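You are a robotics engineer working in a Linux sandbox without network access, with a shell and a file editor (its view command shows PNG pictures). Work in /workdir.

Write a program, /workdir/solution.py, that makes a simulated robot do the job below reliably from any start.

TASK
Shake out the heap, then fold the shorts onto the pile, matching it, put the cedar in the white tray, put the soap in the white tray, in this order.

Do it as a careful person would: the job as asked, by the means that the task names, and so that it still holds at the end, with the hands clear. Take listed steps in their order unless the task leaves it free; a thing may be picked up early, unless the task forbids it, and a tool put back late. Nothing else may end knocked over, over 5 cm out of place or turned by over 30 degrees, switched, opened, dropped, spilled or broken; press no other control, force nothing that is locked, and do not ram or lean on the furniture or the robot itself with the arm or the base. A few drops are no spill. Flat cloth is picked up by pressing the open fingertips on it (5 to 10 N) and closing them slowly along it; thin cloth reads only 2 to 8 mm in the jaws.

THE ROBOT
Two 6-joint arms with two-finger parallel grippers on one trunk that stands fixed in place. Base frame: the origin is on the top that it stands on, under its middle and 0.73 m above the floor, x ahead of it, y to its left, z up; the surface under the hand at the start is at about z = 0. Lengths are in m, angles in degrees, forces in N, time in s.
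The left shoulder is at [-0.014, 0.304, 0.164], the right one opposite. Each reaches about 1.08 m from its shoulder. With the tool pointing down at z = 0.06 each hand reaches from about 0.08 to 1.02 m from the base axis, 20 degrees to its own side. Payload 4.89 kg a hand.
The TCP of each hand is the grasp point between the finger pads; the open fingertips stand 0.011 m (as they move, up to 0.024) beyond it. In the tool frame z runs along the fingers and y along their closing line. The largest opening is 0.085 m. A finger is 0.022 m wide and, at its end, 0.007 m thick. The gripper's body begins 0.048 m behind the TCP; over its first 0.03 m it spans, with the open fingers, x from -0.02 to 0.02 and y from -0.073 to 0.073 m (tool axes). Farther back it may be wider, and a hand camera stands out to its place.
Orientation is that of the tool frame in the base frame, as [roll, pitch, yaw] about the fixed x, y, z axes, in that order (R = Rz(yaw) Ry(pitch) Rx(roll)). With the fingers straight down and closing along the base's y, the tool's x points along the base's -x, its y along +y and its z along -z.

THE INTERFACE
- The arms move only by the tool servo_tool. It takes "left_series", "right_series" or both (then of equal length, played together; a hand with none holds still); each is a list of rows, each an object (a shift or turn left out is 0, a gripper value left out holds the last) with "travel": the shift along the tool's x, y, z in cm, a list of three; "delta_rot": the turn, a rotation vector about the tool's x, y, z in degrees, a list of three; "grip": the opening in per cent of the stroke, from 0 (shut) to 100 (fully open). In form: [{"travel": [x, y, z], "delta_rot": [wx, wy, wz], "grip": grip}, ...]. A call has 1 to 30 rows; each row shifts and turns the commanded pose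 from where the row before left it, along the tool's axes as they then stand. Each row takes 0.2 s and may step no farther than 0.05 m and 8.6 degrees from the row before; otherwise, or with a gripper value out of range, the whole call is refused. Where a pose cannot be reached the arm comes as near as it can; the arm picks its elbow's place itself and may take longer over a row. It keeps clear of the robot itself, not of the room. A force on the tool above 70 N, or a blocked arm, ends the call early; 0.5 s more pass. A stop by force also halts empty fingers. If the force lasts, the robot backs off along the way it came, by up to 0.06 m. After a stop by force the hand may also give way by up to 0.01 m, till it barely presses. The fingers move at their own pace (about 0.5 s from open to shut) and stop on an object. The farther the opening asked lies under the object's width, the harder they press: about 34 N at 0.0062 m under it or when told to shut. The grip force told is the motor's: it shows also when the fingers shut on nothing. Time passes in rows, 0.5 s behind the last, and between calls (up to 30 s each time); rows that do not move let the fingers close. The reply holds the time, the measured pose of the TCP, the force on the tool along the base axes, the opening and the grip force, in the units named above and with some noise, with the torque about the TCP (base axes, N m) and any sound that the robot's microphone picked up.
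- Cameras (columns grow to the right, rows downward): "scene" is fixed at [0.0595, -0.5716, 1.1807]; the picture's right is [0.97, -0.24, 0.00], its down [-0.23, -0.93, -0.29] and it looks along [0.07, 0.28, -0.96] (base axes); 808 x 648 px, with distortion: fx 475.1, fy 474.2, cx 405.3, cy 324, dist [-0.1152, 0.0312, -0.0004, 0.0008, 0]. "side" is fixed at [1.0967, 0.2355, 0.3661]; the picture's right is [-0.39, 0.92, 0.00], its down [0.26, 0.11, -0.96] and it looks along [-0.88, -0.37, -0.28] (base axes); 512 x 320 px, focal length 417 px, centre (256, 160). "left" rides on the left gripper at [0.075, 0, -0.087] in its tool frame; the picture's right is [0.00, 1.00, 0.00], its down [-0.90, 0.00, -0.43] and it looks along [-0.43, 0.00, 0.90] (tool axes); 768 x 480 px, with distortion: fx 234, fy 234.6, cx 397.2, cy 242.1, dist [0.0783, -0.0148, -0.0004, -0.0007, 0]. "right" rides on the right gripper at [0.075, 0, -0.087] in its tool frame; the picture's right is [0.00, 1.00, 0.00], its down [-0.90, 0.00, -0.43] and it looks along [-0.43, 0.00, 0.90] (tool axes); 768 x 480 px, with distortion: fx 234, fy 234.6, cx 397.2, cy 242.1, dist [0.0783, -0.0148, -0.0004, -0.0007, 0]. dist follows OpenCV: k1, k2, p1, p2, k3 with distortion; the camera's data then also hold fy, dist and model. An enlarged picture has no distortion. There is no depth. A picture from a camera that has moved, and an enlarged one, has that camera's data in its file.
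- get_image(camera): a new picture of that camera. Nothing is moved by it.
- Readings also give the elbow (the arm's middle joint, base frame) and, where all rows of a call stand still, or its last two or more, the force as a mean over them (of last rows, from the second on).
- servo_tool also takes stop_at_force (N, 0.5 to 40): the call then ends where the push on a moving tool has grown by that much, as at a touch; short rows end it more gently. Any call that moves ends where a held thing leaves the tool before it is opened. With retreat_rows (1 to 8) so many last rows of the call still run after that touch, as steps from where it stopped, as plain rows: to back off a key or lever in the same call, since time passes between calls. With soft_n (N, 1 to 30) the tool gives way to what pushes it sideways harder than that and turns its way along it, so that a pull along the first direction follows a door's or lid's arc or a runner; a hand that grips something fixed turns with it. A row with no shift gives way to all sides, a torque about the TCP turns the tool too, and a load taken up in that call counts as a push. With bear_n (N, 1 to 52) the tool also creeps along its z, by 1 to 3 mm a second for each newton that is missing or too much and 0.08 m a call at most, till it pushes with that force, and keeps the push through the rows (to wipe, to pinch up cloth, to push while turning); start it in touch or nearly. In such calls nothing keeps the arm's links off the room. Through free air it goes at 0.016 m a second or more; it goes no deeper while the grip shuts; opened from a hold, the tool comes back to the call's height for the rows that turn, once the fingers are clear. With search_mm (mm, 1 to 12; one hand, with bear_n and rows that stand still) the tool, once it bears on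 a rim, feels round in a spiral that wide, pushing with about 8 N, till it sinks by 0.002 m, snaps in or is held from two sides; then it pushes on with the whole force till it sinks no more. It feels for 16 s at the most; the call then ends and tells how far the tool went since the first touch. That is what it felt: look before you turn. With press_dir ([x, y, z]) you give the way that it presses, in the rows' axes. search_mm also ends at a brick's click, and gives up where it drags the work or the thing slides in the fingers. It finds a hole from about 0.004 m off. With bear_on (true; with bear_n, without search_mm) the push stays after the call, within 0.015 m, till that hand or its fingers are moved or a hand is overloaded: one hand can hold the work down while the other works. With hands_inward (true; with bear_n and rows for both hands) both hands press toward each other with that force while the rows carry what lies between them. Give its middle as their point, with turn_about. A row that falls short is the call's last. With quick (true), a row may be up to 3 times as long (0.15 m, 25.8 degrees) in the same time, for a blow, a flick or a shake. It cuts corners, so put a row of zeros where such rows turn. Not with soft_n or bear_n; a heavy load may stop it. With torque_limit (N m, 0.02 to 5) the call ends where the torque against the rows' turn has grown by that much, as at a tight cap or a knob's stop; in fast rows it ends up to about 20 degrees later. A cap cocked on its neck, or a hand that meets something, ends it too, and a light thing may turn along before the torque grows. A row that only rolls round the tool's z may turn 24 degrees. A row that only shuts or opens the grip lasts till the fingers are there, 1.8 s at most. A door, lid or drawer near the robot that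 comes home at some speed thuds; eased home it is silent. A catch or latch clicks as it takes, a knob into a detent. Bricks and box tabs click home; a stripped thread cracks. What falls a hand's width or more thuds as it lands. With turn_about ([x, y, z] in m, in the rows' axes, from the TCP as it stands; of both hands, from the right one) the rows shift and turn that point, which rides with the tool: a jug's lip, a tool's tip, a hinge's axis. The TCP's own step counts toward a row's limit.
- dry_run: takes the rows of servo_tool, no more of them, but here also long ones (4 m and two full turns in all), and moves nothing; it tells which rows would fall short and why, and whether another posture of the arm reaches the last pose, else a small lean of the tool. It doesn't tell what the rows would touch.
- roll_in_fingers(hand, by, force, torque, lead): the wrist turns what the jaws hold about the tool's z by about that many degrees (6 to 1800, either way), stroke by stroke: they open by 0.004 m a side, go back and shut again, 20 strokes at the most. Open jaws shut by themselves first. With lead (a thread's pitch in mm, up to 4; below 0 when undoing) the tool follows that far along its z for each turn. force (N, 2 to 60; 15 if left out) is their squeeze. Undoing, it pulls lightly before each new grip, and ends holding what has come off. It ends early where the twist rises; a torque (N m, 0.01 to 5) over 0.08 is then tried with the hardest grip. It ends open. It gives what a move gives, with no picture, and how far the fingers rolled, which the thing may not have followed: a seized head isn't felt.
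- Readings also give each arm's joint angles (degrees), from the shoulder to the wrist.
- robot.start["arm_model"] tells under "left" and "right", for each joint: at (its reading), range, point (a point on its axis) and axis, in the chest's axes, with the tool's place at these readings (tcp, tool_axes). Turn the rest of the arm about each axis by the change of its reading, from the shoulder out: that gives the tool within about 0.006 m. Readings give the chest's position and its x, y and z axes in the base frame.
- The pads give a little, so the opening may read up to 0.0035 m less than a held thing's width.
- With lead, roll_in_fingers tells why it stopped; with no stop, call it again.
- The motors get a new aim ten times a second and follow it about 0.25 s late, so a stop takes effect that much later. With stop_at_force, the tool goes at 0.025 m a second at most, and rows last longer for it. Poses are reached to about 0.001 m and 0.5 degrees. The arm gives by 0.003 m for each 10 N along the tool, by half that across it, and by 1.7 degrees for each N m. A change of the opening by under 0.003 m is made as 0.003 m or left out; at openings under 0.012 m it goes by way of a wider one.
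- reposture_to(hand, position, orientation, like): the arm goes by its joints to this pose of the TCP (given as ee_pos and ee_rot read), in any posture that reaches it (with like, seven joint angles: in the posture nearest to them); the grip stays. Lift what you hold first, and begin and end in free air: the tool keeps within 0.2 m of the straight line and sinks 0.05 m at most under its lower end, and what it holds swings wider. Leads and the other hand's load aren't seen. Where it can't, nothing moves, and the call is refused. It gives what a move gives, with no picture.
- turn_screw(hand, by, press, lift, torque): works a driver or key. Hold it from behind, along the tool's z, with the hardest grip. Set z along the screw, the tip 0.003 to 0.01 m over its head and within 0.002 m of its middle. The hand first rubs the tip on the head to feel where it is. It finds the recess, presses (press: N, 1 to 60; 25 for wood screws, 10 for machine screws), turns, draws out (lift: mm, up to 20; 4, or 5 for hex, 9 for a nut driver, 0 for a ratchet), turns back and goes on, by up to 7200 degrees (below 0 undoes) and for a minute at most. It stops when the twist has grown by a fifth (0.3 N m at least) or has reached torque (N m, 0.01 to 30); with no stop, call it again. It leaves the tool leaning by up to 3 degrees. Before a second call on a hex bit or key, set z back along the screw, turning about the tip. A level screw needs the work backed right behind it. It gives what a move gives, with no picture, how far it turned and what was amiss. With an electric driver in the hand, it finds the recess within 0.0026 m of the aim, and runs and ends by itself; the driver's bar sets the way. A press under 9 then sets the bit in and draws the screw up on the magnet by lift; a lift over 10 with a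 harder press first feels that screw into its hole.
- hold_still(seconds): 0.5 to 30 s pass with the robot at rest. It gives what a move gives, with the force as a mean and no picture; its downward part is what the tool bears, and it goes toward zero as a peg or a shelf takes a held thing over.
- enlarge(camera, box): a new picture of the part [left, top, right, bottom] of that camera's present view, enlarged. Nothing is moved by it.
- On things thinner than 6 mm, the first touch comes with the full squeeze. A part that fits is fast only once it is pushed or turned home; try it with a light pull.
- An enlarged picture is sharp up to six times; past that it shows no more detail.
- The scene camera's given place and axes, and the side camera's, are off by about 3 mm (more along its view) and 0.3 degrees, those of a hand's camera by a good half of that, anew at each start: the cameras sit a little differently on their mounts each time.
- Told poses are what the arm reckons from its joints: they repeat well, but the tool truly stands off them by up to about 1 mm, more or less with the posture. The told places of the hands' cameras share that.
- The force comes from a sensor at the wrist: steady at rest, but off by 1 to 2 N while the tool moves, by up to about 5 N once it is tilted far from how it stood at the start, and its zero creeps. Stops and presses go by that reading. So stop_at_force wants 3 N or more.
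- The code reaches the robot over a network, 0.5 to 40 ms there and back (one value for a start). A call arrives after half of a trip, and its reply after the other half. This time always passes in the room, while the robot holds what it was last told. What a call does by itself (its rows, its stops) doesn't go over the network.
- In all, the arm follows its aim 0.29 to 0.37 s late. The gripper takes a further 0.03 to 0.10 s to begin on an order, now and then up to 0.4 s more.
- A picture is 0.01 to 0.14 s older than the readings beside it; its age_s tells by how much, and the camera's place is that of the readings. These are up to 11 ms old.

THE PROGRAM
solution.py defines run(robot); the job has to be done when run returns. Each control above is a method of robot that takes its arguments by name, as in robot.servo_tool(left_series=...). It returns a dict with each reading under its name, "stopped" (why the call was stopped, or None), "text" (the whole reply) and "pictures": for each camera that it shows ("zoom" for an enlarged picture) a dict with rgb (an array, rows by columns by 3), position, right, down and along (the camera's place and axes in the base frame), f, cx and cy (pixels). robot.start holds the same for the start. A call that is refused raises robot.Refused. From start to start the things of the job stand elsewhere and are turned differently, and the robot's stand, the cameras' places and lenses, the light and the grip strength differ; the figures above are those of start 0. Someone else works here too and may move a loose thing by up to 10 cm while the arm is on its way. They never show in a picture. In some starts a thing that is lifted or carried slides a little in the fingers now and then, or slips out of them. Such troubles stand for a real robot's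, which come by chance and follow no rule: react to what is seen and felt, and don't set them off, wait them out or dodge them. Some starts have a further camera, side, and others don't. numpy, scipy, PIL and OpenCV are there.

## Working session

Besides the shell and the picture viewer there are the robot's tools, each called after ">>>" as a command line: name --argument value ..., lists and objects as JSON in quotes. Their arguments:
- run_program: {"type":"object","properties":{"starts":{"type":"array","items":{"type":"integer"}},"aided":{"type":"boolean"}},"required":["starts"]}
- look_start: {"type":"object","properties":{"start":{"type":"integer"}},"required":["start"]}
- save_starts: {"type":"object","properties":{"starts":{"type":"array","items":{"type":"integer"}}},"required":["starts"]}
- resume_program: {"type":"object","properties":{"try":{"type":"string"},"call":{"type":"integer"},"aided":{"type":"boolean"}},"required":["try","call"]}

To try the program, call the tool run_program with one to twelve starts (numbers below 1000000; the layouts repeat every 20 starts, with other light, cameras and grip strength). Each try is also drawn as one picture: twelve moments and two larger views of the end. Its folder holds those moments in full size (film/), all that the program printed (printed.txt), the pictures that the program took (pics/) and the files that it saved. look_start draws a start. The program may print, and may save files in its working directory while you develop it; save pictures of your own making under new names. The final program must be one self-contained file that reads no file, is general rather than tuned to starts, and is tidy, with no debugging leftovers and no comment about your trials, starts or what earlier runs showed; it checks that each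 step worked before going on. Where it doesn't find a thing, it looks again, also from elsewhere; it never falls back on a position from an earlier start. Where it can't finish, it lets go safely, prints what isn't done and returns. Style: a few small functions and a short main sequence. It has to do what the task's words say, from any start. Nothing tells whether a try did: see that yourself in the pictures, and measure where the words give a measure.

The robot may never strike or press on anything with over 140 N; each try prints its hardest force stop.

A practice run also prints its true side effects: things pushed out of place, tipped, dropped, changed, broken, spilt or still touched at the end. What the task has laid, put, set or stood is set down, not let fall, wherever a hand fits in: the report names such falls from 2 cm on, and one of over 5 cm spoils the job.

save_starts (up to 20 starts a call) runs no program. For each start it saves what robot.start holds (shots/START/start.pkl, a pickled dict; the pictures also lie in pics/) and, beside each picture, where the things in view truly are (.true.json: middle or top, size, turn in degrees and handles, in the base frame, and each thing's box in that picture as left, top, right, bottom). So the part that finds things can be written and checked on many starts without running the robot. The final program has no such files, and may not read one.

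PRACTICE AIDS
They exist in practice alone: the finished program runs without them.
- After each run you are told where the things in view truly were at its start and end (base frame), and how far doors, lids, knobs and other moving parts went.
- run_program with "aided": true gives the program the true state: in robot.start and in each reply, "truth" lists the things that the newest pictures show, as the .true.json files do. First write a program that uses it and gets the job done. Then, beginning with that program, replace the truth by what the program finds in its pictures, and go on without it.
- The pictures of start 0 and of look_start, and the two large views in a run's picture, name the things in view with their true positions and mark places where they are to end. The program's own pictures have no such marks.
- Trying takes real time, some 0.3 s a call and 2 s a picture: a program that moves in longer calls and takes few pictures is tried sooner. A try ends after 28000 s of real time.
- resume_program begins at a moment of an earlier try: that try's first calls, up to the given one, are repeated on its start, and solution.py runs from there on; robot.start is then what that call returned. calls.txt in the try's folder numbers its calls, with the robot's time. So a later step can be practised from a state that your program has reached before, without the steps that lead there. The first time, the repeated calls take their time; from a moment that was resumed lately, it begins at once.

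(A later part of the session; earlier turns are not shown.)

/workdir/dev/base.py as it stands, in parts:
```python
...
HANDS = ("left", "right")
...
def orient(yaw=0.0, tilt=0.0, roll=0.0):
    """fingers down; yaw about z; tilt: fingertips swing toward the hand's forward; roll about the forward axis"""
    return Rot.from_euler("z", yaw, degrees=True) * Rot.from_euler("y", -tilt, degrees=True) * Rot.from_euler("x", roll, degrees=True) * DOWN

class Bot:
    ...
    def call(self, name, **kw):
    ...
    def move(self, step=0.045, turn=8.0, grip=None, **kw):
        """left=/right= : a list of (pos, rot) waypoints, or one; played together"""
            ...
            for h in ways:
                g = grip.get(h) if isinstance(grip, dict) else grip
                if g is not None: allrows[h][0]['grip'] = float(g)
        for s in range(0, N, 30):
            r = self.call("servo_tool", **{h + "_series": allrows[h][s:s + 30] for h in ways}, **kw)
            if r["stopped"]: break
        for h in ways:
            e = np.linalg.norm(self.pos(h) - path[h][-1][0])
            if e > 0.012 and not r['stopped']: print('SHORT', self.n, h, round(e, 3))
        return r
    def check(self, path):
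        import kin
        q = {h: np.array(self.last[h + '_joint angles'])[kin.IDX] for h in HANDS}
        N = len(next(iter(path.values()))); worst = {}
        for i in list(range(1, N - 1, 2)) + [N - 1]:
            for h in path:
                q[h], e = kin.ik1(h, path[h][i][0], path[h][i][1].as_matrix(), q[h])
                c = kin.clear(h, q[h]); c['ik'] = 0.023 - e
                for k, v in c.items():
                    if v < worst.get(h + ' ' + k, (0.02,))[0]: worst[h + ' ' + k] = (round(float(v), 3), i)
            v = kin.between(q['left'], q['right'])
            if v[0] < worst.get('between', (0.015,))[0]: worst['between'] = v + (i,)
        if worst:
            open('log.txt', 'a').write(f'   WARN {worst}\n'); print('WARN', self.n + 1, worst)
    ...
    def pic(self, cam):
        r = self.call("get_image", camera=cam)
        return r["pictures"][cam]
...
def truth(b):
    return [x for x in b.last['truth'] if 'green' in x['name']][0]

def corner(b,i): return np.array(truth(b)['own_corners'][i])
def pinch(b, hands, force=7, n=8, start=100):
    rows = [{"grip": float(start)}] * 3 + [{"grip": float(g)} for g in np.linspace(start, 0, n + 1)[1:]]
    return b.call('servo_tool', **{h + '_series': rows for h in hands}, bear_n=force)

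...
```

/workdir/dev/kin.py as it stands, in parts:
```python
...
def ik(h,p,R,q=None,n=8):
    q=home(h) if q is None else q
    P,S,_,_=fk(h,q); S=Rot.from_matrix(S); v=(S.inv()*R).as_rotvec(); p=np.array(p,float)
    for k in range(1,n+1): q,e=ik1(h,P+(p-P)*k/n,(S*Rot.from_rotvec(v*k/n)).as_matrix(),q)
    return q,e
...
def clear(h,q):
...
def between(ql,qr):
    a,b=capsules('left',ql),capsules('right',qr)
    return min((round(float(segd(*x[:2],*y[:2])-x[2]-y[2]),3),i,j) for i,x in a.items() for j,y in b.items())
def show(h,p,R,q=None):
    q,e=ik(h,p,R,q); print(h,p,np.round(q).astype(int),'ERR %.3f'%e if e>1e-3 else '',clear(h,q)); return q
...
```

View /workdir/start0/pics/000_scene.png

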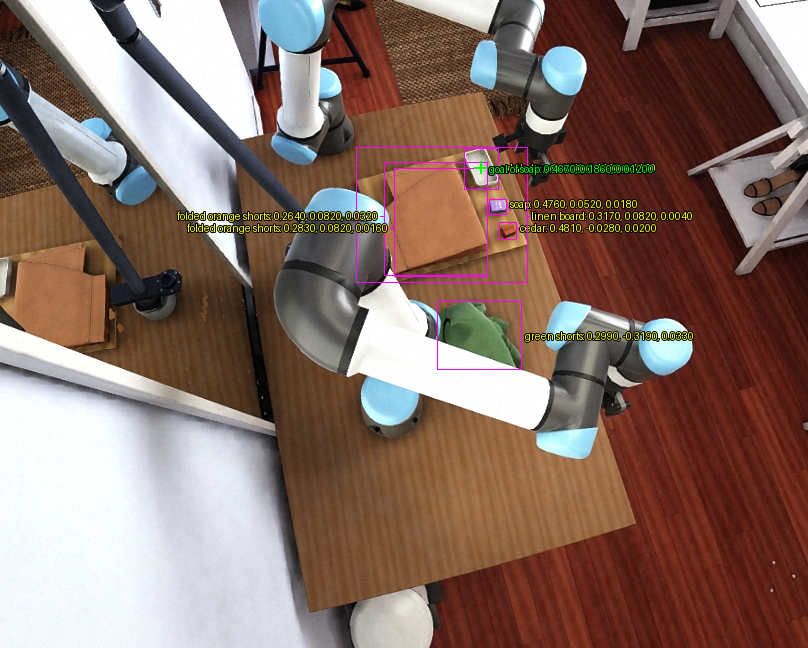

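```bash
cd /workdir; ls runs/012_start0 runs/012_start0/pics | head -80; tail -30 runs/012_start0/calls.txt | cut -c1-150; cat runs/012_start0/log.txt | cut -c1-220; python dev/m.py 12 -h 300 
```

```text
runs/012_start0:
calls.txt
film
film.png
log.txt
pics
printed.txt
solution.py

runs/012_start0/pics:
077_side.json
077_side.png
082_right.json
082_right.png
087_side.json
087_side.png
089_side.json
089_side.png
092_side.json
092_side.png
095_right.json
095_right.png
096_side.json
096_side.png
39 75.1 s servo_tool
40 75.1 s get_image
41 77.4 s servo_tool
42 83.0 s servo_tool
43 83.0 s get_image
44 84.0 s servo_tool
45 87.9 s servo_tool
46 91.2 s servo_tool
47 94.8 s servo_tool
48 97.8 s servo_tool
49 97.9 s get_image
50 100.8 s servo_tool
51 104.9 s servo_tool
52 104.9 s get_image
53 107.2 s servo_tool
54 109.0 s servo_tool
55 113.2 s servo_tool
56 113.2 s get_image
57 116.7 s servo_tool
58 119.9 s servo_tool
59 122.2 s servo_tool
60 122.2 s get_image
61 124.5 s servo_tool
62 124.5 s get_image
63 126.8 s servo_tool
64 126.8 s get_image
65 128.9 s servo_tool
66 132.4 s servo_tool
67 132.4 s get_image
68 132.4 s get_image
#1 servo_tool t=107.2 rt=18.0  
   l [ 0.206 -0.22   0.032] F [1.7, 1.4, 5.8] w 0.0041 34.1 J [ 64  31 103 143  86 -26]
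   r [ 0.205 -0.58   0.03 ] F [2.7, 1.6, 5.6] w 0.0051 23.5 J [-88  -4 144 106  89   2]
   T [[0.583 -0.116 -0.059] [0.569 -0.686 -0.036] [0.213 -0.561 0.002] [0.206 -0.215 0.008]] n [0.248 -0.392 0.048] open 0.79 top 0.048
#2 servo_tool t=109.0 rt=11.4  
   l [ 0.205 -0.22   0.032] F [-1.0, 1.5, 0.1] w 0.034 0.0 J [ 64  31 103 143  85 -26]
   r [ 0.204 -0.58   0.031] F [0.1, 2.0, 0.0] w 0.034 0.1 J [-88  -4 144 105  89   2]
   T [[0.584 -0.116 -0.058] [0.574 -0.686 -0.035] [0.213 -0.561 0.035] [0.212 -0.232 0.036]] n [0.172 -0.39 0.003] open 0.82 top 0.036
#3 servo_tool t=113.2 rt=10.4  
   l [0.349 0.05  0.298] F [-0.3, 1.1, -0.7] w 0.0853 0.1 J [ 36  -5 102  97  90 -10]
   r [ 0.448 -0.399  0.3  ] F [0.0, -1.2, -1.8] w 0.0853 0.1 J [-14  -5  99  75  95 -13]
   T [[0.584 -0.116 -0.058] [0.573 -0.686 -0.035] [0.186 -0.573 0.035] [0.188 -0.217 0.03]] n [0.172 -0.391 0.003] open 0.83 top 0.035
#4 get_image t=None rt=2.8  right
#5 servo_tool t=116.7 rt=6.1  
   r [ 0.435 -0.652  0.024] F [0.0, 0.5, 0.2] w 0.0551 0.0 J [-50  12 132 143  90  41]
   T [[0.584 -0.116 -0.058] [0.573 -0.686 -0.035] [0.186 -0.573 0.035] [0.188 -0.217 0.03]] n [0.172 -0.391 0.003] open 0.83 top 0.035
#6 servo_tool t=119.9 rt=18.7  
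   r [ 0.436 -0.651  0.026] F [-1.7, -0.6, 8.3] w 0.0037 34.1 J [-50  11 132 143  90  41]
   T [[0.584 -0.116 -0.058] [0.57 -0.699 -0.014] [0.194 -0.586 0.034] [0.188 -0.218 0.03]] n [0.175 -0.398 0.003] open 0.83 top 0.034
#7 servo_tool t=122.2 rt=14.3  
   r [ 0.435 -0.525  0.206] F [0.0, 0.4, -1.0] w 0.0037 34.1 J [-41 -12 121 102  83  49]
   T [[0.583 -0.116 -0.058] [0.42 -0.537 0.027] [0.265 -0.572 0.03] [0.187 -0.221 0.031]] n [0.18 -0.404 0.004] open 0.64 top 0.201
#8 get_image t=None rt=1.0  side
#9 servo_tool t=124.5 rt=12.8  
   r [ 0.434 -0.274  0.209] F [0.0, 0.3, -0.5] w 0.0037 33.4 J [ -5 -14 123 108  80  85]
   T [[0.583 -0.116 -0.058] [0.415 -0.319 0.043] [0.376 -0.423 0.027] [0.187 -0.221 0.031]] n [0.194 -0.399 0.02] open 0.43 top 0.204
#10 get_image t=None rt=1.0  side
#11 servo_tool t=126.8 rt=15.0  
   r [ 0.436 -0.15   0.037] F [-1.2, 0.4, 8.0] w 0.0037 33.8 J [ 13  11 132 145  80 104]
   T [[0.582 -0.115 -0.059] [0.413 -0.275 0.023] [0.385 -0.375 0.041] [0.188 -0.221 0.031]] n [0.202 -0.383 0.037] open 0.39 top 0.046
#12 get_image t=None rt=2.1  side
#13 servo_tool t=128.9 rt=14.4  
   r [ 0.437 -0.15   0.039] F [0.2, 0.6, 0.9] w 0.0517 0.1 J [ 13  10 132 145  80 104]
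   T [[0.583 -0.115 -0.059] [0.415 -0.276 0.021] [0.385 -0.368 0.045] [0.188 -0.221 0.031]] n [0.202 -0.383 0.037] open 0.39 top 0.046
#14 servo_tool t=132.4 rt=11.1  
   r [ 0.45  -0.3    0.296] F [-0.2, -0.6, -2.0] w 0.0853 0.1 J [-2 -2 97 74 91 -2]
   T [[0.582 -0.115 -0.059] [0.414 -0.276 0.022] [0.386 -0.376 0.041] [0.188 -0.221 0.031]] n [0.202 -0.385 0.035] open 0.39 top 0.047
#15 get_image t=None rt=1.7  right
#16 get_image t=None rt=0.6  side
```

View /workdir/dev/a.jpg

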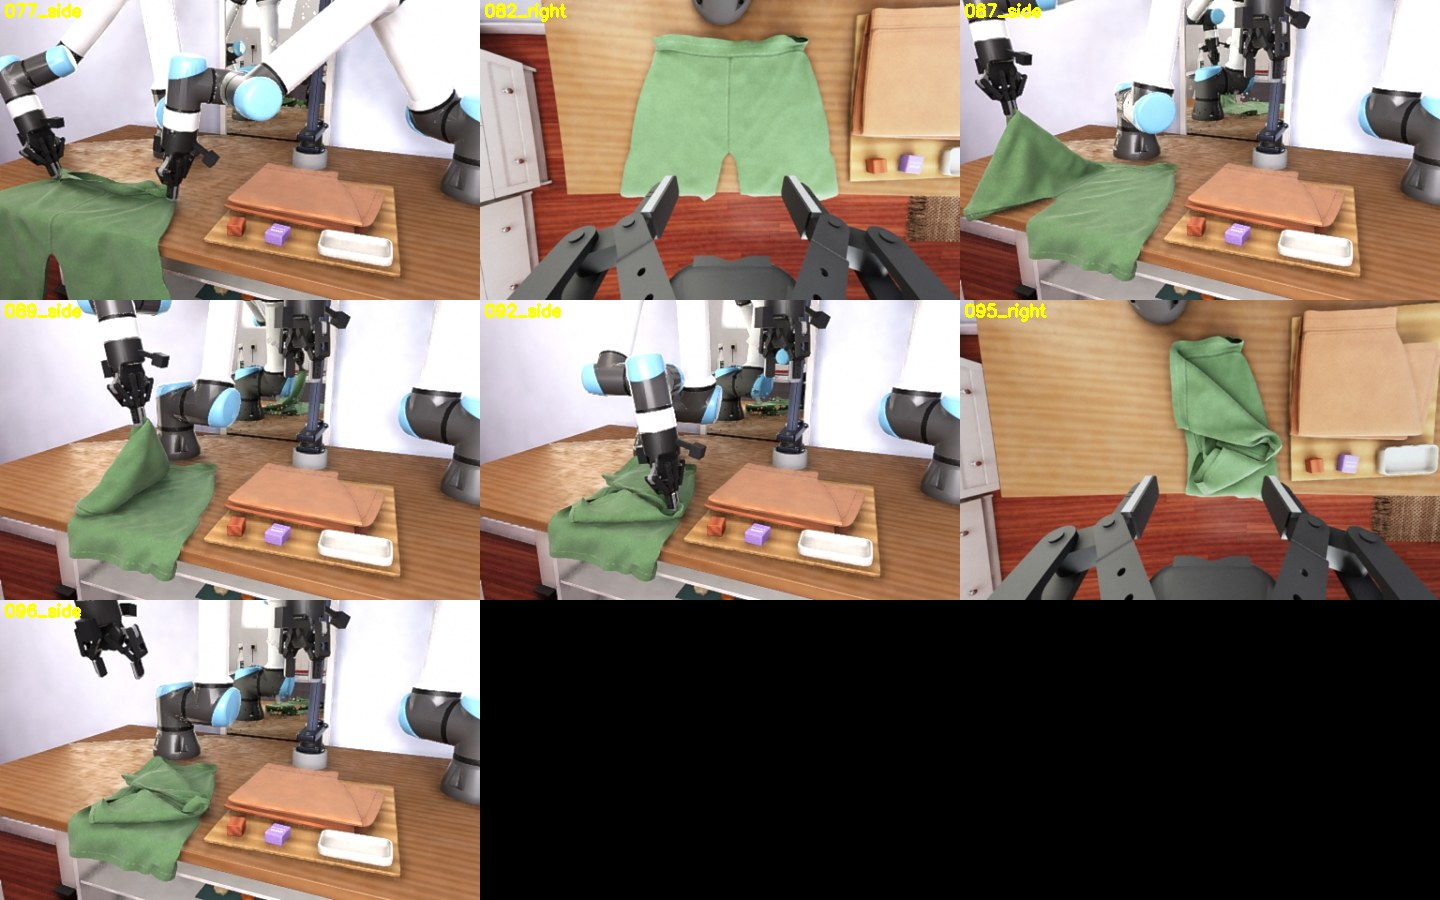

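```bash
cd /workdir; python - <<'E'
import json
for t in json.load(open('shots/0/pics/000_scene.true.json')): print(t)
E
which gcc cc g++ clang; python -c "import numba" ; python -c "import mujoco"; cd dev; python - <<'E'
from kin import *
from base import *
for p,R in [([0.3,-0.58,0.52],orient(-90,-35)),([0.25,-0.58,0.5],orient(-90,-35)),([0.51,-0.58,0.035],orient(-90,-35)),([0.51,-0.22,0.04],orient(-90,30)),([0.50,-0.385,0.03],orient(-90,-25)),([0.63,-0.385,0.52],orient(-90,-25)),([0.63,-0.45,0.52],orient(-90,-25)),([0.26,-0.45,0.035],orient(-90,-35)),([0.24,-0.48,0.035],orient(-90,-35)),([0.22,-0.5,0.035],orient(-90,-40))]:
    show('right',p,R)
for p,R in [([0.25,-0.22,0.5],orient(-90,30)),([0.51,-0.22,0.035],orient(-90,10)),([0.63,-0.3,0.5],orient(-70,50)),([0.61,-0.33,0.48],orient(-70,55)),([0.61,-0.33,0.035],orient(-80,25)),([0.24,-0.33,0.035],orient(-90,10))]:
    show('left',p,R)
print(between(ik('left',[0.24,-0.33,0.035],orient(-90,10))[0],ik('right',[0.24,-0.48,0.035],orient(-90,-35))[0]))
print(between(ik('left',[0.26,-0.30,0.035],orient(-90,10))[0],ik('right',[0.26,-0.45,0.035],orient(-90,-35))[0]))
print(between(ik('left',[0.5,-0.235,0.03],orient(-90,10))[0],ik('right',[0.5,-0.385,0.03],orient(-90,-25))[0]))
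E
```

```text
time_s
things
right [0.3, -0.58, 0.52] [-72  -9  70  27  80  15]  {'wall': 0.211, 'table': 0.102, 'self': 0.224, 'fore': 0.08, 'mast': 0.292, 'board': 1.0}
right [0.25, -0.58, 0.5] [-80 -14  77  28  84   8]  {'wall': 0.214, 'table': 0.102, 'self': 0.219, 'fore': 0.081, 'mast': 0.257, 'board': 1.0}
right [0.51, -0.58, 0.035] [-48  22 113 108  67  36]  {'wall': 0.225, 'table': 0.077, 'self': 0.243, 'fore': 0.076, 'mast': 0.299, 'board': 1.0}
right [0.51, -0.22, 0.04] [ 21  23 113 125 118 114]  {'wall': 0.171, 'table': 0.063, 'self': 0.244, 'fore': 0.07, 'mast': 0.193, 'board': 0.018}
right [0.5, -0.385, 0.03] [-26  12 131 131  68  61]  {'wall': 0.225, 'table': 0.081, 'self': 0.181, 'fore': 0.076, 'mast': 0.24, 'board': 1.0}
right [0.63, -0.385, 0.52] [-20  15  47  53  67  68]  {'wall': 0.225, 'table': 0.102, 'self': 0.28, 'fore': 0.076, 'mast': 0.226, 'board': 1.0}
right [0.63, -0.45, 0.52] [-26  18  43  49  68  61]  {'wall': 0.225, 'table': 0.102, 'self': 0.281, 'fore': 0.076, 'mast': 0.24, 'board': 1.0}
right [0.26, -0.45, 0.035] [-71 -18 154 102  79  16]  {'wall': 0.188, 'table': 0.077, 'self': 0.004, 'fore': 0.08, 'mast': 0.224, 'board': 1.0}
right [0.24, -0.48, 0.035] [-78 -17 153 101  83  10]  {'wall': 0.206, 'table': 0.077, 'self': 0.006, 'fore': 0.081, 'mast': 0.237, 'board': 1.0}
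right [0.22, -0.5, 0.035] [-84 -11 150  99  86   5]  {'wall': 0.223, 'table': 0.072, 'self': 0.017, 'fore': 0.081, 'mast': 0.279, 'board': 1.0}
left [0.25, -0.22, 0.5] [ 56   8  69 103  74 -30]  {'wall': 0.094, 'table': 0.102, 'self': 0.276, 'fore': 0.078, 'mast': 0.165, 'board': 0.478}
left [0.51, -0.22, 0.035] [ 43  45  76 128  83 -47]  {'wall': 0.119, 'table': 0.093, 'self': 0.281, 'fore': 0.081, 'mast': 0.148, 'board': 0.049}
left [0.63, -0.3, 0.5] [ 37  42  33 119  65 -23]  {'wall': 0.132, 'table': 0.102, 'self': 0.278, 'fore': 0.075, 'mast': 0.175, 'board': 0.069}
left [0.61, -0.33, 0.48] [ 39  41  41 133  65 -19]  {'wall': 0.127, 'table': 0.102, 'self': 0.282, 'fore': 0.075, 'mast': 0.16, 'board': 0.069}
left [0.61, -0.33, 0.035] [ 41  61  51 132  75 -36]  {'wall': 0.122, 'table': 0.067, 'self': 0.282, 'fore': 0.078, 'mast': 0.158, 'board': 0.069}
left [0.24, -0.33, 0.035] [ 65  43  80 132  86 -25]  {'wall': 0.081, 'table': 0.093, 'self': 0.282, 'fore': 0.081, 'mast': 0.032, 'board': 0.171}
(-0.024, 'w3', 'sh')
(-0.006, 'w3', 'sh')
(0.079, 'w3', 'cam')which: no gcc in (/usr/local/sbin:/usr/local/bin:/usr/sbin:/usr/bin:/sbin:/bin)
which: no cc in (/usr/local/sbin:/usr/local/bin:/usr/sbin:/usr/bin:/sbin:/bin)
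which: no g++ in (/usr/local/sbin:/usr/local/bin:/usr/sbin:/usr/bin:/sbin:/bin)
which: no clang in (/usr/local/sbin:/usr/local/bin:/usr/sbin:/usr/bin:/sbin:/bin)
Traceback (most recent call last):
  File "<string>", line 1, in <module>
    import numba
ModuleNotFoundError: No module named 'numba'
```

```bash
cd /workdir; python - <<'E'
import json
for t in json.load(open('shots/0/pics/000_scene.true.json'))['things']: print(t)
E
cat > solution.py <<'E'
import sys; sys.path.insert(0,'/workdir/dev')
from base import *

def run(robot):
    b = Bot(robot)
    L=orient(-90,10); R=orient(-90,-35)
    b.move(left=([0.27,-0.22,0.49],orient(-90,25)), right=([0.27,-0.58,0.49],R), step=0.045)
    b.call('hold_still',seconds=0.8); b.pic('side')
    b.move(left=[([0.33,-0.22,0.33],orient(-90,20)),([0.42,-0.22,0.12],L),([0.51,-0.22,0.035],L)], right=[([0.33,-0.58,0.33],R),([0.42,-0.58,0.12],R),([0.51,-0.58,0.035],R)], step=0.035)
    b.move(left=(None,None), grip=40)
    b.move(left=[([0.51,-0.19,0.12],None),([0.40,0.1,0.33],orient(-45,0))], grip=100)
    b.pic('side'); b.pic('left')
    way=[([0.51,-0.40-0.175*np.cos(t),0.04+0.13*np.sin(t)],orient(-90,-35+65*t/np.pi)) for t in np.linspace(0,np.pi,9)[1:]]
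    b.move(right=way[:4], step=0.035); b.pic('side')
    b.move(right=way[4:], step=0.035); b.pic('side')
    b.move(right=(None,None), grip=50)
    b.move(right=[([0.51,-0.20,0.12],None),([0.50,-0.35,0.25],orient(0,-20))], grip=100)
    b.pic('right'); b.pic('side')
E
```

```text
{'name': 'green shorts', 'centre': [0.299, -0.319, 0.033], 'corners': [[0.354, -0.214, 0.001], [0.206, -0.245, 0.034], [0.261, -0.468, 0.002], [0.38, -0.443, 0.003]], 'top_z': 0.115, 'own_corners': [[0.253, -0.309, 0.001], [0.262, -0.438, 0.001], [0.367, -0.437, 0.006], [0.392, -0.289, 0.002]], 'lies_open': 0.18, 'neck': [0.319, -0.395, 0.001], 'box': [437, 301, 521, 369]}
{'name': 'cedar', 'centre': [0.481, -0.028, 0.02], 'size': [0.03, 0.036, 0.024], 'yaw': 100.0, 'tilt': 0, 'foot_top_z': [0.008, 0.032], 'box': [499, 222, 516, 239]}
{'name': 'cedar dish', 'top': [0.467, 0.186, 0.012], 'size': [0.114, 0.062], 'yaw': 94.0}
{'name': 'soap', 'centre': [0.476, 0.052, 0.018], 'size': [0.034, 0.044, 0.02], 'yaw': 85.0, 'tilt': 0, 'foot_top_z': [0.008, 0.028], 'box': [489, 199, 506, 214]}
{'name': 'white tray', 'centre': [0.467, 0.186, 0.017], 'size': [0.12, 0.068, 0.018], 'yaw': 94.0, 'tilt': 0, 'foot_top_z': [0.008, 0.026], 'box': [464, 148, 498, 189]}
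{'name': 'linen board', 'centre': [0.317, 0.082, 0.004], 'size': [0.34, 0.4, 0.008], 'yaw': 94.0, 'tilt': 0, 'foot_top_z': [0.0, 0.008], 'box': [356, 147, 527, 282]}
{'name': 'folded orange shorts', 'centre': [0.264, 0.082, 0.032], 'size': [0.317, 0.278, 0.016], 'yaw': 95.0, 'tilt': 0, 'foot_top_z': [0.024, 0.04], 'box': [384, 162, 487, 275]}
{'name': 'folded orange shorts', 'centre': [0.283, 0.082, 0.016], 'size': [0.317, 0.278, 0.016], 'yaw': 92.0, 'tilt': 0, 'foot_top_z': [0.005, 0.026], 'box': [394, 168, 487, 276]}
```

>>> resume_program --try "012_start0" --call 53 --aided true

```text
start 0: the program ran to its end; ended at 128 s after 16 calls; force stops 0; side effects: none; picture: runs/013_start0/film.png
truly, at the start (base frame, m): green shorts middle [0.299, -0.319, 0.033], its own corners (two of the hem, then the upper outer ends) [[0.253, -0.309, 0.001], [0.262, -0.438, 0.001], [0.367, -0.437, 0.006], [0.392, -0.289, 0.002]], the middle of its top edge [0.319, -0.395, 0.001], 18% lying open; cedar middle [0.481, -0.028, 0.02], turned 100.0 degrees; cedar dish top [0.467, 0.186, 0.012], turned 94.0 degrees; soap middle [0.476, 0.052, 0.018], turned 85.0 degrees; white tray middle [0.467, 0.186, 0.017], turned 94.0 degrees; linen board middle [0.317, 0.082, 0.004], turned 94.0 degrees; folded orange shorts middle [0.264, 0.082, 0.032], turned 95.0 degrees; folded orange shorts middle [0.283, 0.082, 0.016], turned 92.0 degrees
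truly, at the end (base frame, m): green shorts middle [0.444, -0.341, 0.012], its own corners (two of the hem, then the upper outer ends) [[0.533, -0.128, 0.015], [0.514, -0.662, 0.01], [0.534, -0.252, 0.035], [0.536, -0.217, 0.001]], the middle of its top edge [0.514, -0.375, 0.019], 41% lying open; cedar middle [0.481, -0.029, 0.02], turned 100.0 degrees; cedar dish top [0.467, 0.188, 0.012], turned 94.0 degrees; soap middle [0.476, 0.051, 0.018], turned 85.0 degrees; folded orange shorts middle [0.271, 0.07, 0.032], turned 91.0 degrees; white tray middle [0.467, 0.188, 0.017], turned 94.0 degrees; linen board middle [0.317, 0.081, 0.004], turned 94.0 degrees; folded orange shorts middle [0.29, 0.074, 0.016], turned 88.0 degrees
SHORT 1 left 0.246
SHORT 1 right 0.247
WARN 11 {'right board': (0.018, 7)}
```

```bash
cd /workdir; cat runs/013_start0/log.txt | cut -c1-200; python dev/m.py 13 78 -h 300
```

```text
#1 servo_tool t=109.0 rt=11.4  
   l [ 0.236 -0.221  0.247] F [-0.7, -0.2, -1.3] w 0.0041 34.1 J [ 60  15  92 122  82 -29]
   r [ 0.234 -0.578  0.246] F [0.8, 3.6, -1.3] w 0.0048 21.7 J [-82 -21 120  64  86   6]
   T [[0.531 -0.131 0.015] [0.499 -0.686 0.002] [0.24 -0.567 0.213] [0.236 -0.219 0.224]] n [0.284 -0.39 0.251] open 0.57 top 0.251
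#2 hold_still t=110.4 rt=7.0  
   l [ 0.236 -0.222  0.246] F [-0.5, 0.6, -1.2] w 0.0041 34.1 J [ 60  16  92 123  82 -29]
   r [ 0.235 -0.579  0.247] F [1.0, 3.2, -1.4] w 0.0048 22.1 J [-82 -21 120  64  86   6]
   T [[0.531 -0.131 0.015] [0.499 -0.686 0.002] [0.241 -0.568 0.214] [0.236 -0.219 0.224]] n [0.284 -0.391 0.252] open 0.57 top 0.252
#3 get_image t=None rt=1.4  side
#4 servo_tool t=114.1 rt=20.6  
   l [ 0.511 -0.22   0.037] F [-1.6, 0.5, 2.7] w 0.0041 33.7 J [ 43  45  76 128  83 -47]
   r [ 0.511 -0.581  0.038] F [0.1, 1.8, 0.2] w 0.0044 22.1 J [-48  22 113 107  67  37]
   T [[0.533 -0.128 0.015] [0.499 -0.686 0.002] [0.516 -0.569 0.006] [0.511 -0.215 0.015]] n [0.511 -0.398 0.002] open 0.49 top 0.045
#5 servo_tool t=115.1 rt=6.8  
   l [ 0.511 -0.22   0.036] F [-0.7, 1.1, 0.5] w 0.034 0.1 J [ 43  45  76 128  82 -47]
   T [[0.533 -0.128 0.015] [0.499 -0.686 0.002] [0.516 -0.57 0.006] [0.525 -0.214 0.016]] n [0.511 -0.398 0.002] open 0.49 top 0.045
#6 servo_tool t=118.0 rt=16.2  
   l [0.398 0.1   0.33 ] F [-0.5, 1.1, -0.8] w 0.0847 0.0 J [ 27  -6  98  92  90 -18]
   T [[0.533 -0.128 0.015] [0.499 -0.686 0.002] [0.516 -0.57 0.006] [0.534 -0.218 0.011]] n [0.511 -0.398 0.002] open 0.49 top 0.045
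#7 get_image t=None rt=1.1  side
#8 get_image t=None rt=2.1  left
#9 servo_tool t=120.3 rt=17.3  
   r [ 0.511 -0.401  0.17 ] F [-0.3, -0.1, -0.4] w 0.0044 22.1 J [-16  -3 120 116  87  74]
   T [[0.533 -0.128 0.015] [0.499 -0.686 0.002] [0.515 -0.409 0.137] [0.534 -0.217 0.011]] n [0.513 -0.397 0.002] open 0.43 top 0.159
#10 get_image t=None rt=2.6  side
   WARN {'right board': (0.018, 7)}
#11 servo_tool t=122.6 rt=28.9  
   r [ 0.51  -0.224  0.042] F [-1.2, -2.7, 6.1] w 0.0044 21.4 J [ 21  23 114 125 118 114]
   T [[0.533 -0.128 0.015] [0.513 -0.661 0.01] [0.513 -0.251 0.02] [0.536 -0.217 0.001]] n [0.515 -0.372 0.019] open 0.41 top 0.039
#12 get_image t=None rt=1.4  side
#13 servo_tool t=124.8 rt=25.0  
   r [ 0.51  -0.224  0.043] F [-0.6, -2.2, 0.7] w 0.0425 0.2 J [ 21  23 113 125 118 114]
   T [[0.533 -0.128 0.015] [0.514 -0.662 0.01] [0.533 -0.249 0.028] [0.536 -0.217 0.001]] n [0.514 -0.374 0.019] open 0.41 top 0.046
#14 servo_tool t=128.5 rt=23.7  
   r [ 0.5   -0.353  0.246] F [0.2, -0.8, -1.8] w 0.0853 0.1 J [-8  4 97 81 92 -7]
   T [[0.533 -0.128 0.015] [0.514 -0.662 0.01] [0.534 -0.252 0.035] [0.536 -0.217 0.001]] n [0.514 -0.375 0.019] open 0.41 top 0.054
#15 get_image t=None rt=3.7  right
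#16 get_image t=None rt=0.8  side
```

View /workdir/dev/a.jpg

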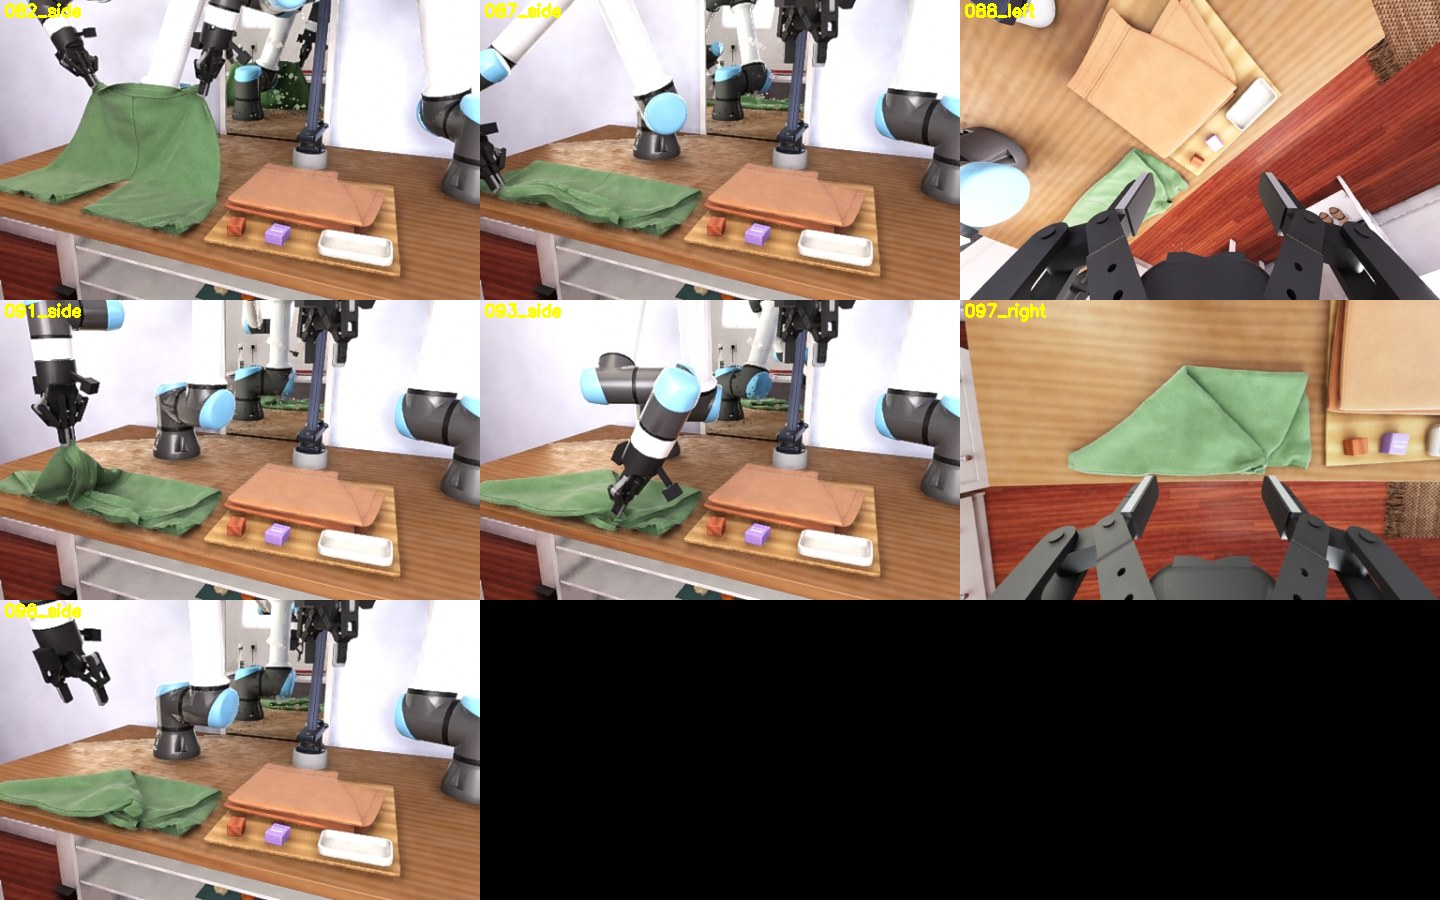

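```bash
cd /workdir/dev; python - <<'E'
from kin import *
print(between([60,15,92,122,82,-29],[-82,-21,120,64,86,6]), clear('right',[-82,-21,120,64,86,6]), clear('left',[60,15,92,122,82,-29]))
for p in ([0.24,-0.58,0.29],[0.25,-0.58,0.35],[0.26,-0.58,0.42]):
    qr=show('right',p,orient(-90,-35)); ql=show('left',[p[0],-0.22,p[2]],orient(-90,20)); print(between(ql,qr))
E
cat ../runs/013_start0/printed.txt | head; grep -n "52\|53\|54" ../runs/013_start0/calls.txt | head; cat ../runs/011_start0/solution.py
```

```text
(0.022, 'w3', 'elbow') {'wall': 0.211, 'table': 0.102, 'self': 0.16, 'fore': 0.081, 'mast': 0.209, 'board': 1.0} {'wall': 0.087, 'table': 0.102, 'self': 0.278, 'fore': 0.081, 'mast': 0.154, 'board': 0.256}
right [0.24, -0.58, 0.29] [-82 -21 113  58  85   7]  {'wall': 0.21, 'table': 0.102, 'self': 0.183, 'fore': 0.081, 'mast': 0.21, 'board': 1.0}
left [0.24, -0.22, 0.29] [ 59  13  91 121  80 -30]  {'wall': 0.089, 'table': 0.102, 'self': 0.279, 'fore': 0.08, 'mast': 0.157, 'board': 0.287}
(0.024, 'w2', 'elbow')
right [0.25, -0.58, 0.35] [-80 -20 104  49  84   8]  {'wall': 0.206, 'table': 0.102, 'self': 0.207, 'fore': 0.081, 'mast': 0.217, 'board': 1.0}
left [0.25, -0.22, 0.35] [ 58  12  83 112  80 -30]  {'wall': 0.09, 'table': 0.102, 'self': 0.277, 'fore': 0.08, 'mast': 0.168, 'board': 0.347}
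(0.018, 'w3', 'elbow')
right [0.26, -0.58, 0.42] [-78 -17  92  40  83  10]  {'wall': 0.206, 'table': 0.102, 'self': 0.224, 'fore': 0.081, 'mast': 0.234, 'board': 1.0}
left [0.26, -0.22, 0.42] [ 57  12  72 101  79 -31]  {'wall': 0.092, 'table': 0.102, 'self': 0.275, 'fore': 0.08, 'mast': 0.168, 'board': 0.417}
(0.017, 'w3', 'elbow')
SHORT 1 left 0.246
SHORT 1 right 0.247
WARN 11 {'right board': (0.018, 7)}
29:29 52.9 s servo_tool
30:30 52.9 s get_image
31:31 54.2 s servo_tool
52:52 104.9 s get_image
53:53 107.2 s servo_tool
54:54 109.0 s servo_tool
import sys; sys.path.insert(0,'/workdir/dev')
from base import *

def run(robot):
    b = Bot(robot)
    L=orient(-90,0); R=orient(-90,0)
    b.move(left=[([0.525,-0.203,0.06],L),([0.525,-0.203,0.026],L)],
           right=[([0.53,-0.568,0.06],R),([0.53,-0.568,0.026],R)], grip=65)
    pinch(b,HANDS,start=65,n=3)
    L=orient(-75,40); R=orient(-90,-25)
    b.move(left=([0.5,-0.22,0.52],L), right=([0.5,-0.58,0.52],R))
    b.pic('side')
    b.move(left=[([0.63,-0.22,0.52],L),([0.62,-0.22,0.3],orient(-85,25))], right=[([0.63,-0.58,0.52],R),([0.62,-0.58,0.3],R)], step=0.035)
    L=orient(-90,10)
    b.move(left=[([0.6,-0.22,0.06],L),([0.55,-0.22,0.035],L),([0.4,-0.22,0.035],L)], right=[([0.6,-0.58,0.06],R),([0.55,-0.58,0.035],R),([0.4,-0.58,0.035],R)], step=0.03)
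    b.pic('side')
    b.move(left=([0.165,-0.22,0.03],L), right=([0.165,-0.58,0.03],orient(-90,-35)), step=0.025)
    b.move(left=(None,None), right=(None,None), grip=40)
    b.move(left=[([0.16,-0.20,0.12],None),([0.4,0,0.3],orient(-45,0))], right=[([0.165,-0.63,0.1],None),([0.40,-0.65,0.3],orient(-45,-10)),([0.5,-0.40,0.3],orient(0,-20))], grip=100)
    b.pic('right'); b.pic('side')
```

```bash
cd /workdir; tail -12 runs/009_start0/log.txt | cut -c1-200; head -12 runs/011_start0/log.txt | cut -c1-200; python - <<'E'
import re
s=open('dev/base.py').read()
s=s.replace("if v[0] < worst.get('between', (0.015,))[0]","if v[0] < worst.get('between', (0.035,))[0]")
s=s.replace("if e > 0.012 and not r['stopped']: print('SHORT', self.n, h, round(e, 3))","if e > 0.015 and not r['stopped']: print('SHORT', self.n, h, round(e, 3), r['text'][:400]); raise RuntimeError('short')")
open('dev/base.py','w').write(s)
E
ls runs/009_start0/pics | tail; python dev/m.py 9 -h 300
```

```text
   T [[0.153 -0.13 0.004] [0.141 -0.688 0.017] [0.561 -0.569 0.021] [0.547 -0.195 0.002]] n [0.558 -0.385 0.003] open 0.74 top 0.041
#11 get_image t=None rt=1.7  side
#12 servo_tool t=84.0 rt=3.2  
   l [ 0.141 -0.13   0.041] F [-0.5, 1.4, 0.1] w 0.0432 0.2 J [ 66  20 120 149  86 -24]
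   r [ 0.14  -0.689  0.041] F [0.6, 0.6, 0.8] w 0.0428 0.0 J [-100  -10  147  127   92  -10]
   T [[0.16 -0.127 0.008] [0.137 -0.689 0.013] [0.561 -0.569 0.021] [0.547 -0.195 0.002]] n [0.558 -0.385 0.003] open 0.75 top 0.036
#13 servo_tool t=87.9 rt=5.0  
   l [0.398 0.001 0.3  ] F [-1.0, 1.2, -0.4] w 0.0853 0.1 J [37  4 92 97 90 -8]
   r [ 0.421 -0.419  0.329] F [0.1, -1.7, -2.3] w 0.0847 0.1 J [-17  -5  95  66  97 -15]
   T [[0.16 -0.127 0.008] [0.134 -0.689 0.012] [0.561 -0.569 0.021] [0.547 -0.195 0.002]] n [0.558 -0.385 0.003] open 0.75 top 0.036
#14 get_image t=None rt=1.6  right
#15 get_image t=None rt=0.5  side
#1 servo_tool t=91.2 rt=3.6  
   l [ 0.526 -0.203  0.026] F [-0.5, 1.5, 0.1] w 0.0551 0.1 J [ 43  48  69 117  90 -47]
   r [ 0.53  -0.568  0.027] F [-0.5, -0.6, 1.8] w 0.0561 0.1 J [-33  17 124 141  90  57]
   T [[0.16 -0.127 0.008] [0.134 -0.689 0.012] [0.561 -0.57 0.007] [0.547 -0.195 0.002]] n [0.558 -0.385 0.003] open 0.75 top 0.036
#2 servo_tool t=94.8 rt=20.8  
   l [ 0.525 -0.205  0.027] F [-1.9, 0.9, 7.6] w 0.0048 33.8 J [ 43  48  69 117  90 -47]
   r [ 0.532 -0.569  0.028] F [-1.5, -1.5, 7.9] w 0.0082 33.3 J [-33  17 124 141  90  57]
   T [[0.184 -0.126 0.008] [0.147 -0.681 0.012] [0.541 -0.571 0.001] [0.526 -0.195 0.005]] n [0.565 -0.385 0.003] open 0.72 top 0.036
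#3 servo_tool t=97.8 rt=16.7  
   l [ 0.499 -0.221  0.516] F [-2.2, 1.1, -1.0] w 0.0041 33.5 J [ 39  21  56 111  68 -30]
   r [ 0.502 -0.582  0.516] F [0.0, 2.0, -1.8] w 0.0048 22.6 J [-46   8  54  43  73  41]
   T [[0.477 -0.254 0.066] [0.473 -0.598 0.07] [0.505 -0.569 0.483] [0.502 -0.227 0.493]] n [0.542 -0.395 0.478] open 0.13 top 0.529
055_side.json
055_side.png
058_side.json
058_side.png
062_side.json
062_side.png
065_right.json
065_right.png
066_side.json
066_side.png
```

View /workdir/dev/a.jpg

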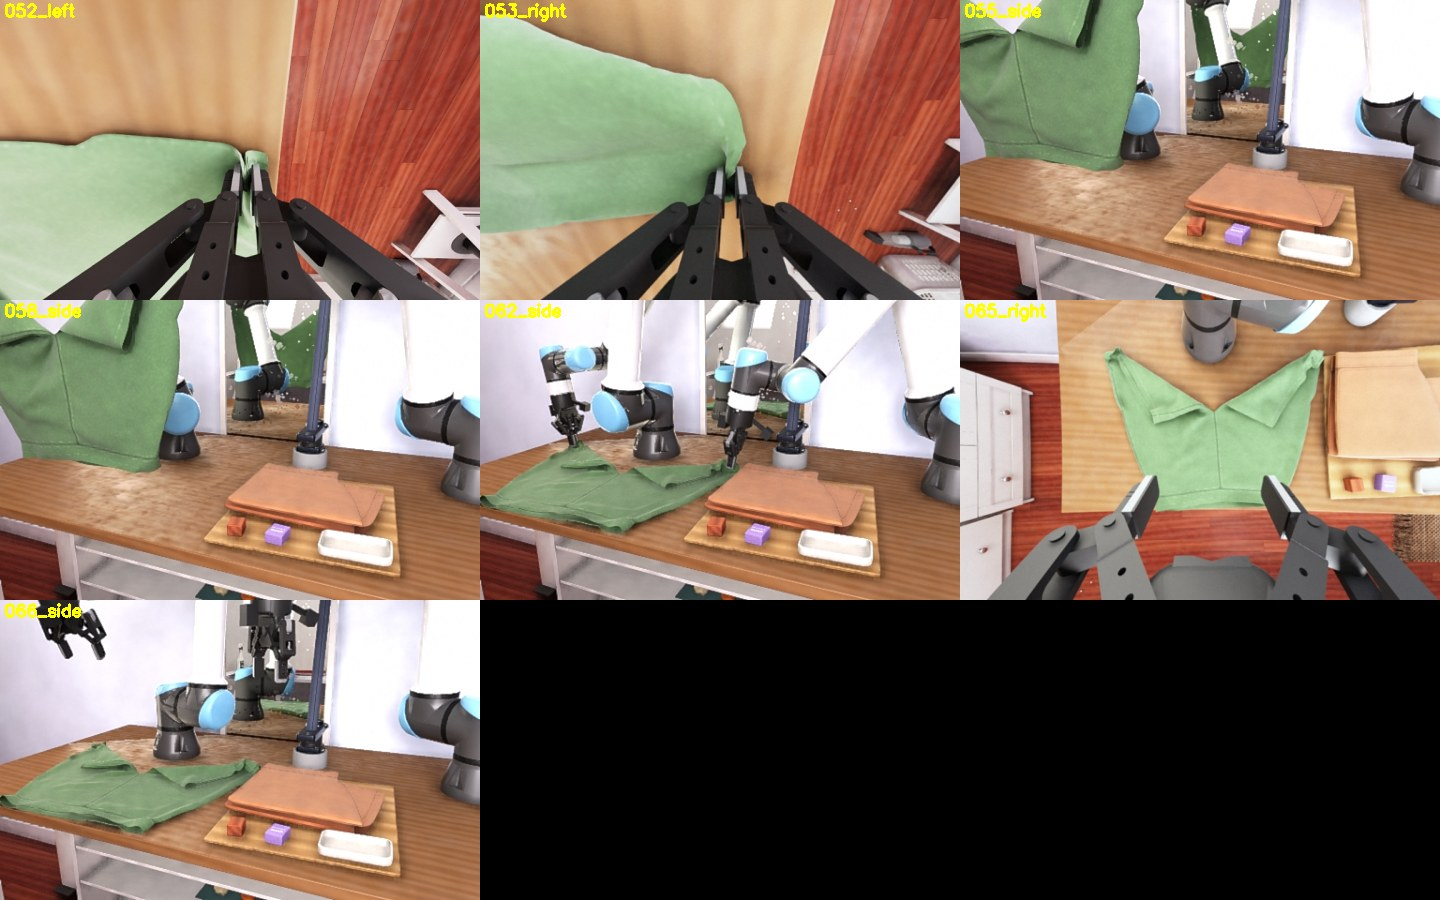

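```bash
cd /workdir; cat > solution.py <<'E'
import sys; sys.path.insert(0,'/workdir/dev')
from base import *

def run(robot):
    b = Bot(robot)
    R=orient(0,0)
    b.move(right=[([0.53,-0.555,0.07],R),([0.53,-0.555,0.026],R)], grip=65)
    pinch(b,['right'],start=65,n=3)
    way=[([0.53-0.012*t/np.pi,-0.375-0.18*np.cos(t),0.04+0.13*np.sin(t)],orient(0,0,-40*t/np.pi)) for t in np.linspace(0,np.pi,9)[1:]]
    b.move(right=way[:4], step=0.035); b.pic('side')
    b.move(right=way[4:], step=0.035); b.pic('side')
    b.move(right=(None,None), grip=50)
    b.move(right=[([0.52,-0.18,0.12],None),([0.50,-0.32,0.22],orient(0,-20))], grip=100)
    b.pic('right'); b.pic('side')
    wr,wl,n=corner(b,2),corner(b,3),np.array(truth(b)['neck'])
    pl=[min(wr[0],wl[0])-0.022,min(wr[1],wl[1])-0.012,0.03]; pr=[n[0]-0.022,n[1]+0.014,0.03]
    L=orient(-90,10); R=orient(-90,-25); up=np.array([0,0,0.05])
    b.move(left=[(pl+up,L),(pl,L)], right=[(pr+up,R),(pr,R)], grip=70)
    pinch(b,HANDS,start=70,n=3)
    b.pic('side')
    d=np.linalg.norm(np.subtract(pl,pr))
    L=orient(-75,40)
    b.move(left=([0.45,-0.2,0.53],L), right=([0.45,-0.2-d,0.53],R))
    b.call('hold_still',seconds=1.0); b.pic('side'); b.pic('scene')
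E
cd dev; python -c "
from base import *
print(orient(0,0,-40).apply([0,0,1]))"
```

```text
[ 1.84889275e-32 -6.42787610e-01 -7.66044443e-01]
```

>>> resume_program --try "009_start0" --call 45 --aided true

```text
start 0: the program ran to its end; ended at 114 s after 17 calls; force stops 0; side effects: shorts is still touched; picture: runs/014_start0/film.png
truly, at the start (base frame, m): green shorts middle [0.299, -0.319, 0.033], its own corners (two of the hem, then the upper outer ends) [[0.253, -0.309, 0.001], [0.262, -0.438, 0.001], [0.367, -0.437, 0.006], [0.392, -0.289, 0.002]], the middle of its top edge [0.319, -0.395, 0.001], 18% lying open; cedar middle [0.481, -0.028, 0.02], turned 100.0 degrees; cedar dish top [0.467, 0.186, 0.012], turned 94.0 degrees; soap middle [0.476, 0.052, 0.018], turned 85.0 degrees; white tray middle [0.467, 0.186, 0.017], turned 94.0 degrees; linen board middle [0.317, 0.082, 0.004], turned 94.0 degrees; folded orange shorts middle [0.264, 0.082, 0.032], turned 95.0 degrees; folded orange shorts middle [0.283, 0.082, 0.016], turned 92.0 degrees
truly, at the end (base frame, m): green shorts middle [0.447, -0.272, 0.339], its own corners (two of the hem, then the upper outer ends) [[0.404, -0.241, 0.063], [0.507, -0.307, 0.237], [0.461, -0.157, 0.498], [0.476, -0.204, 0.509]], the middle of its top edge [0.45, -0.316, 0.519], 10% lying open; cedar middle [0.481, -0.029, 0.02], turned 100.0 degrees; cedar dish top [0.467, 0.188, 0.012], turned 94.0 degrees; soap middle [0.476, 0.051, 0.018], turned 85.0 degrees
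WARN 8 {'between': (0.006, 'fing', 'w2', 1)}
```

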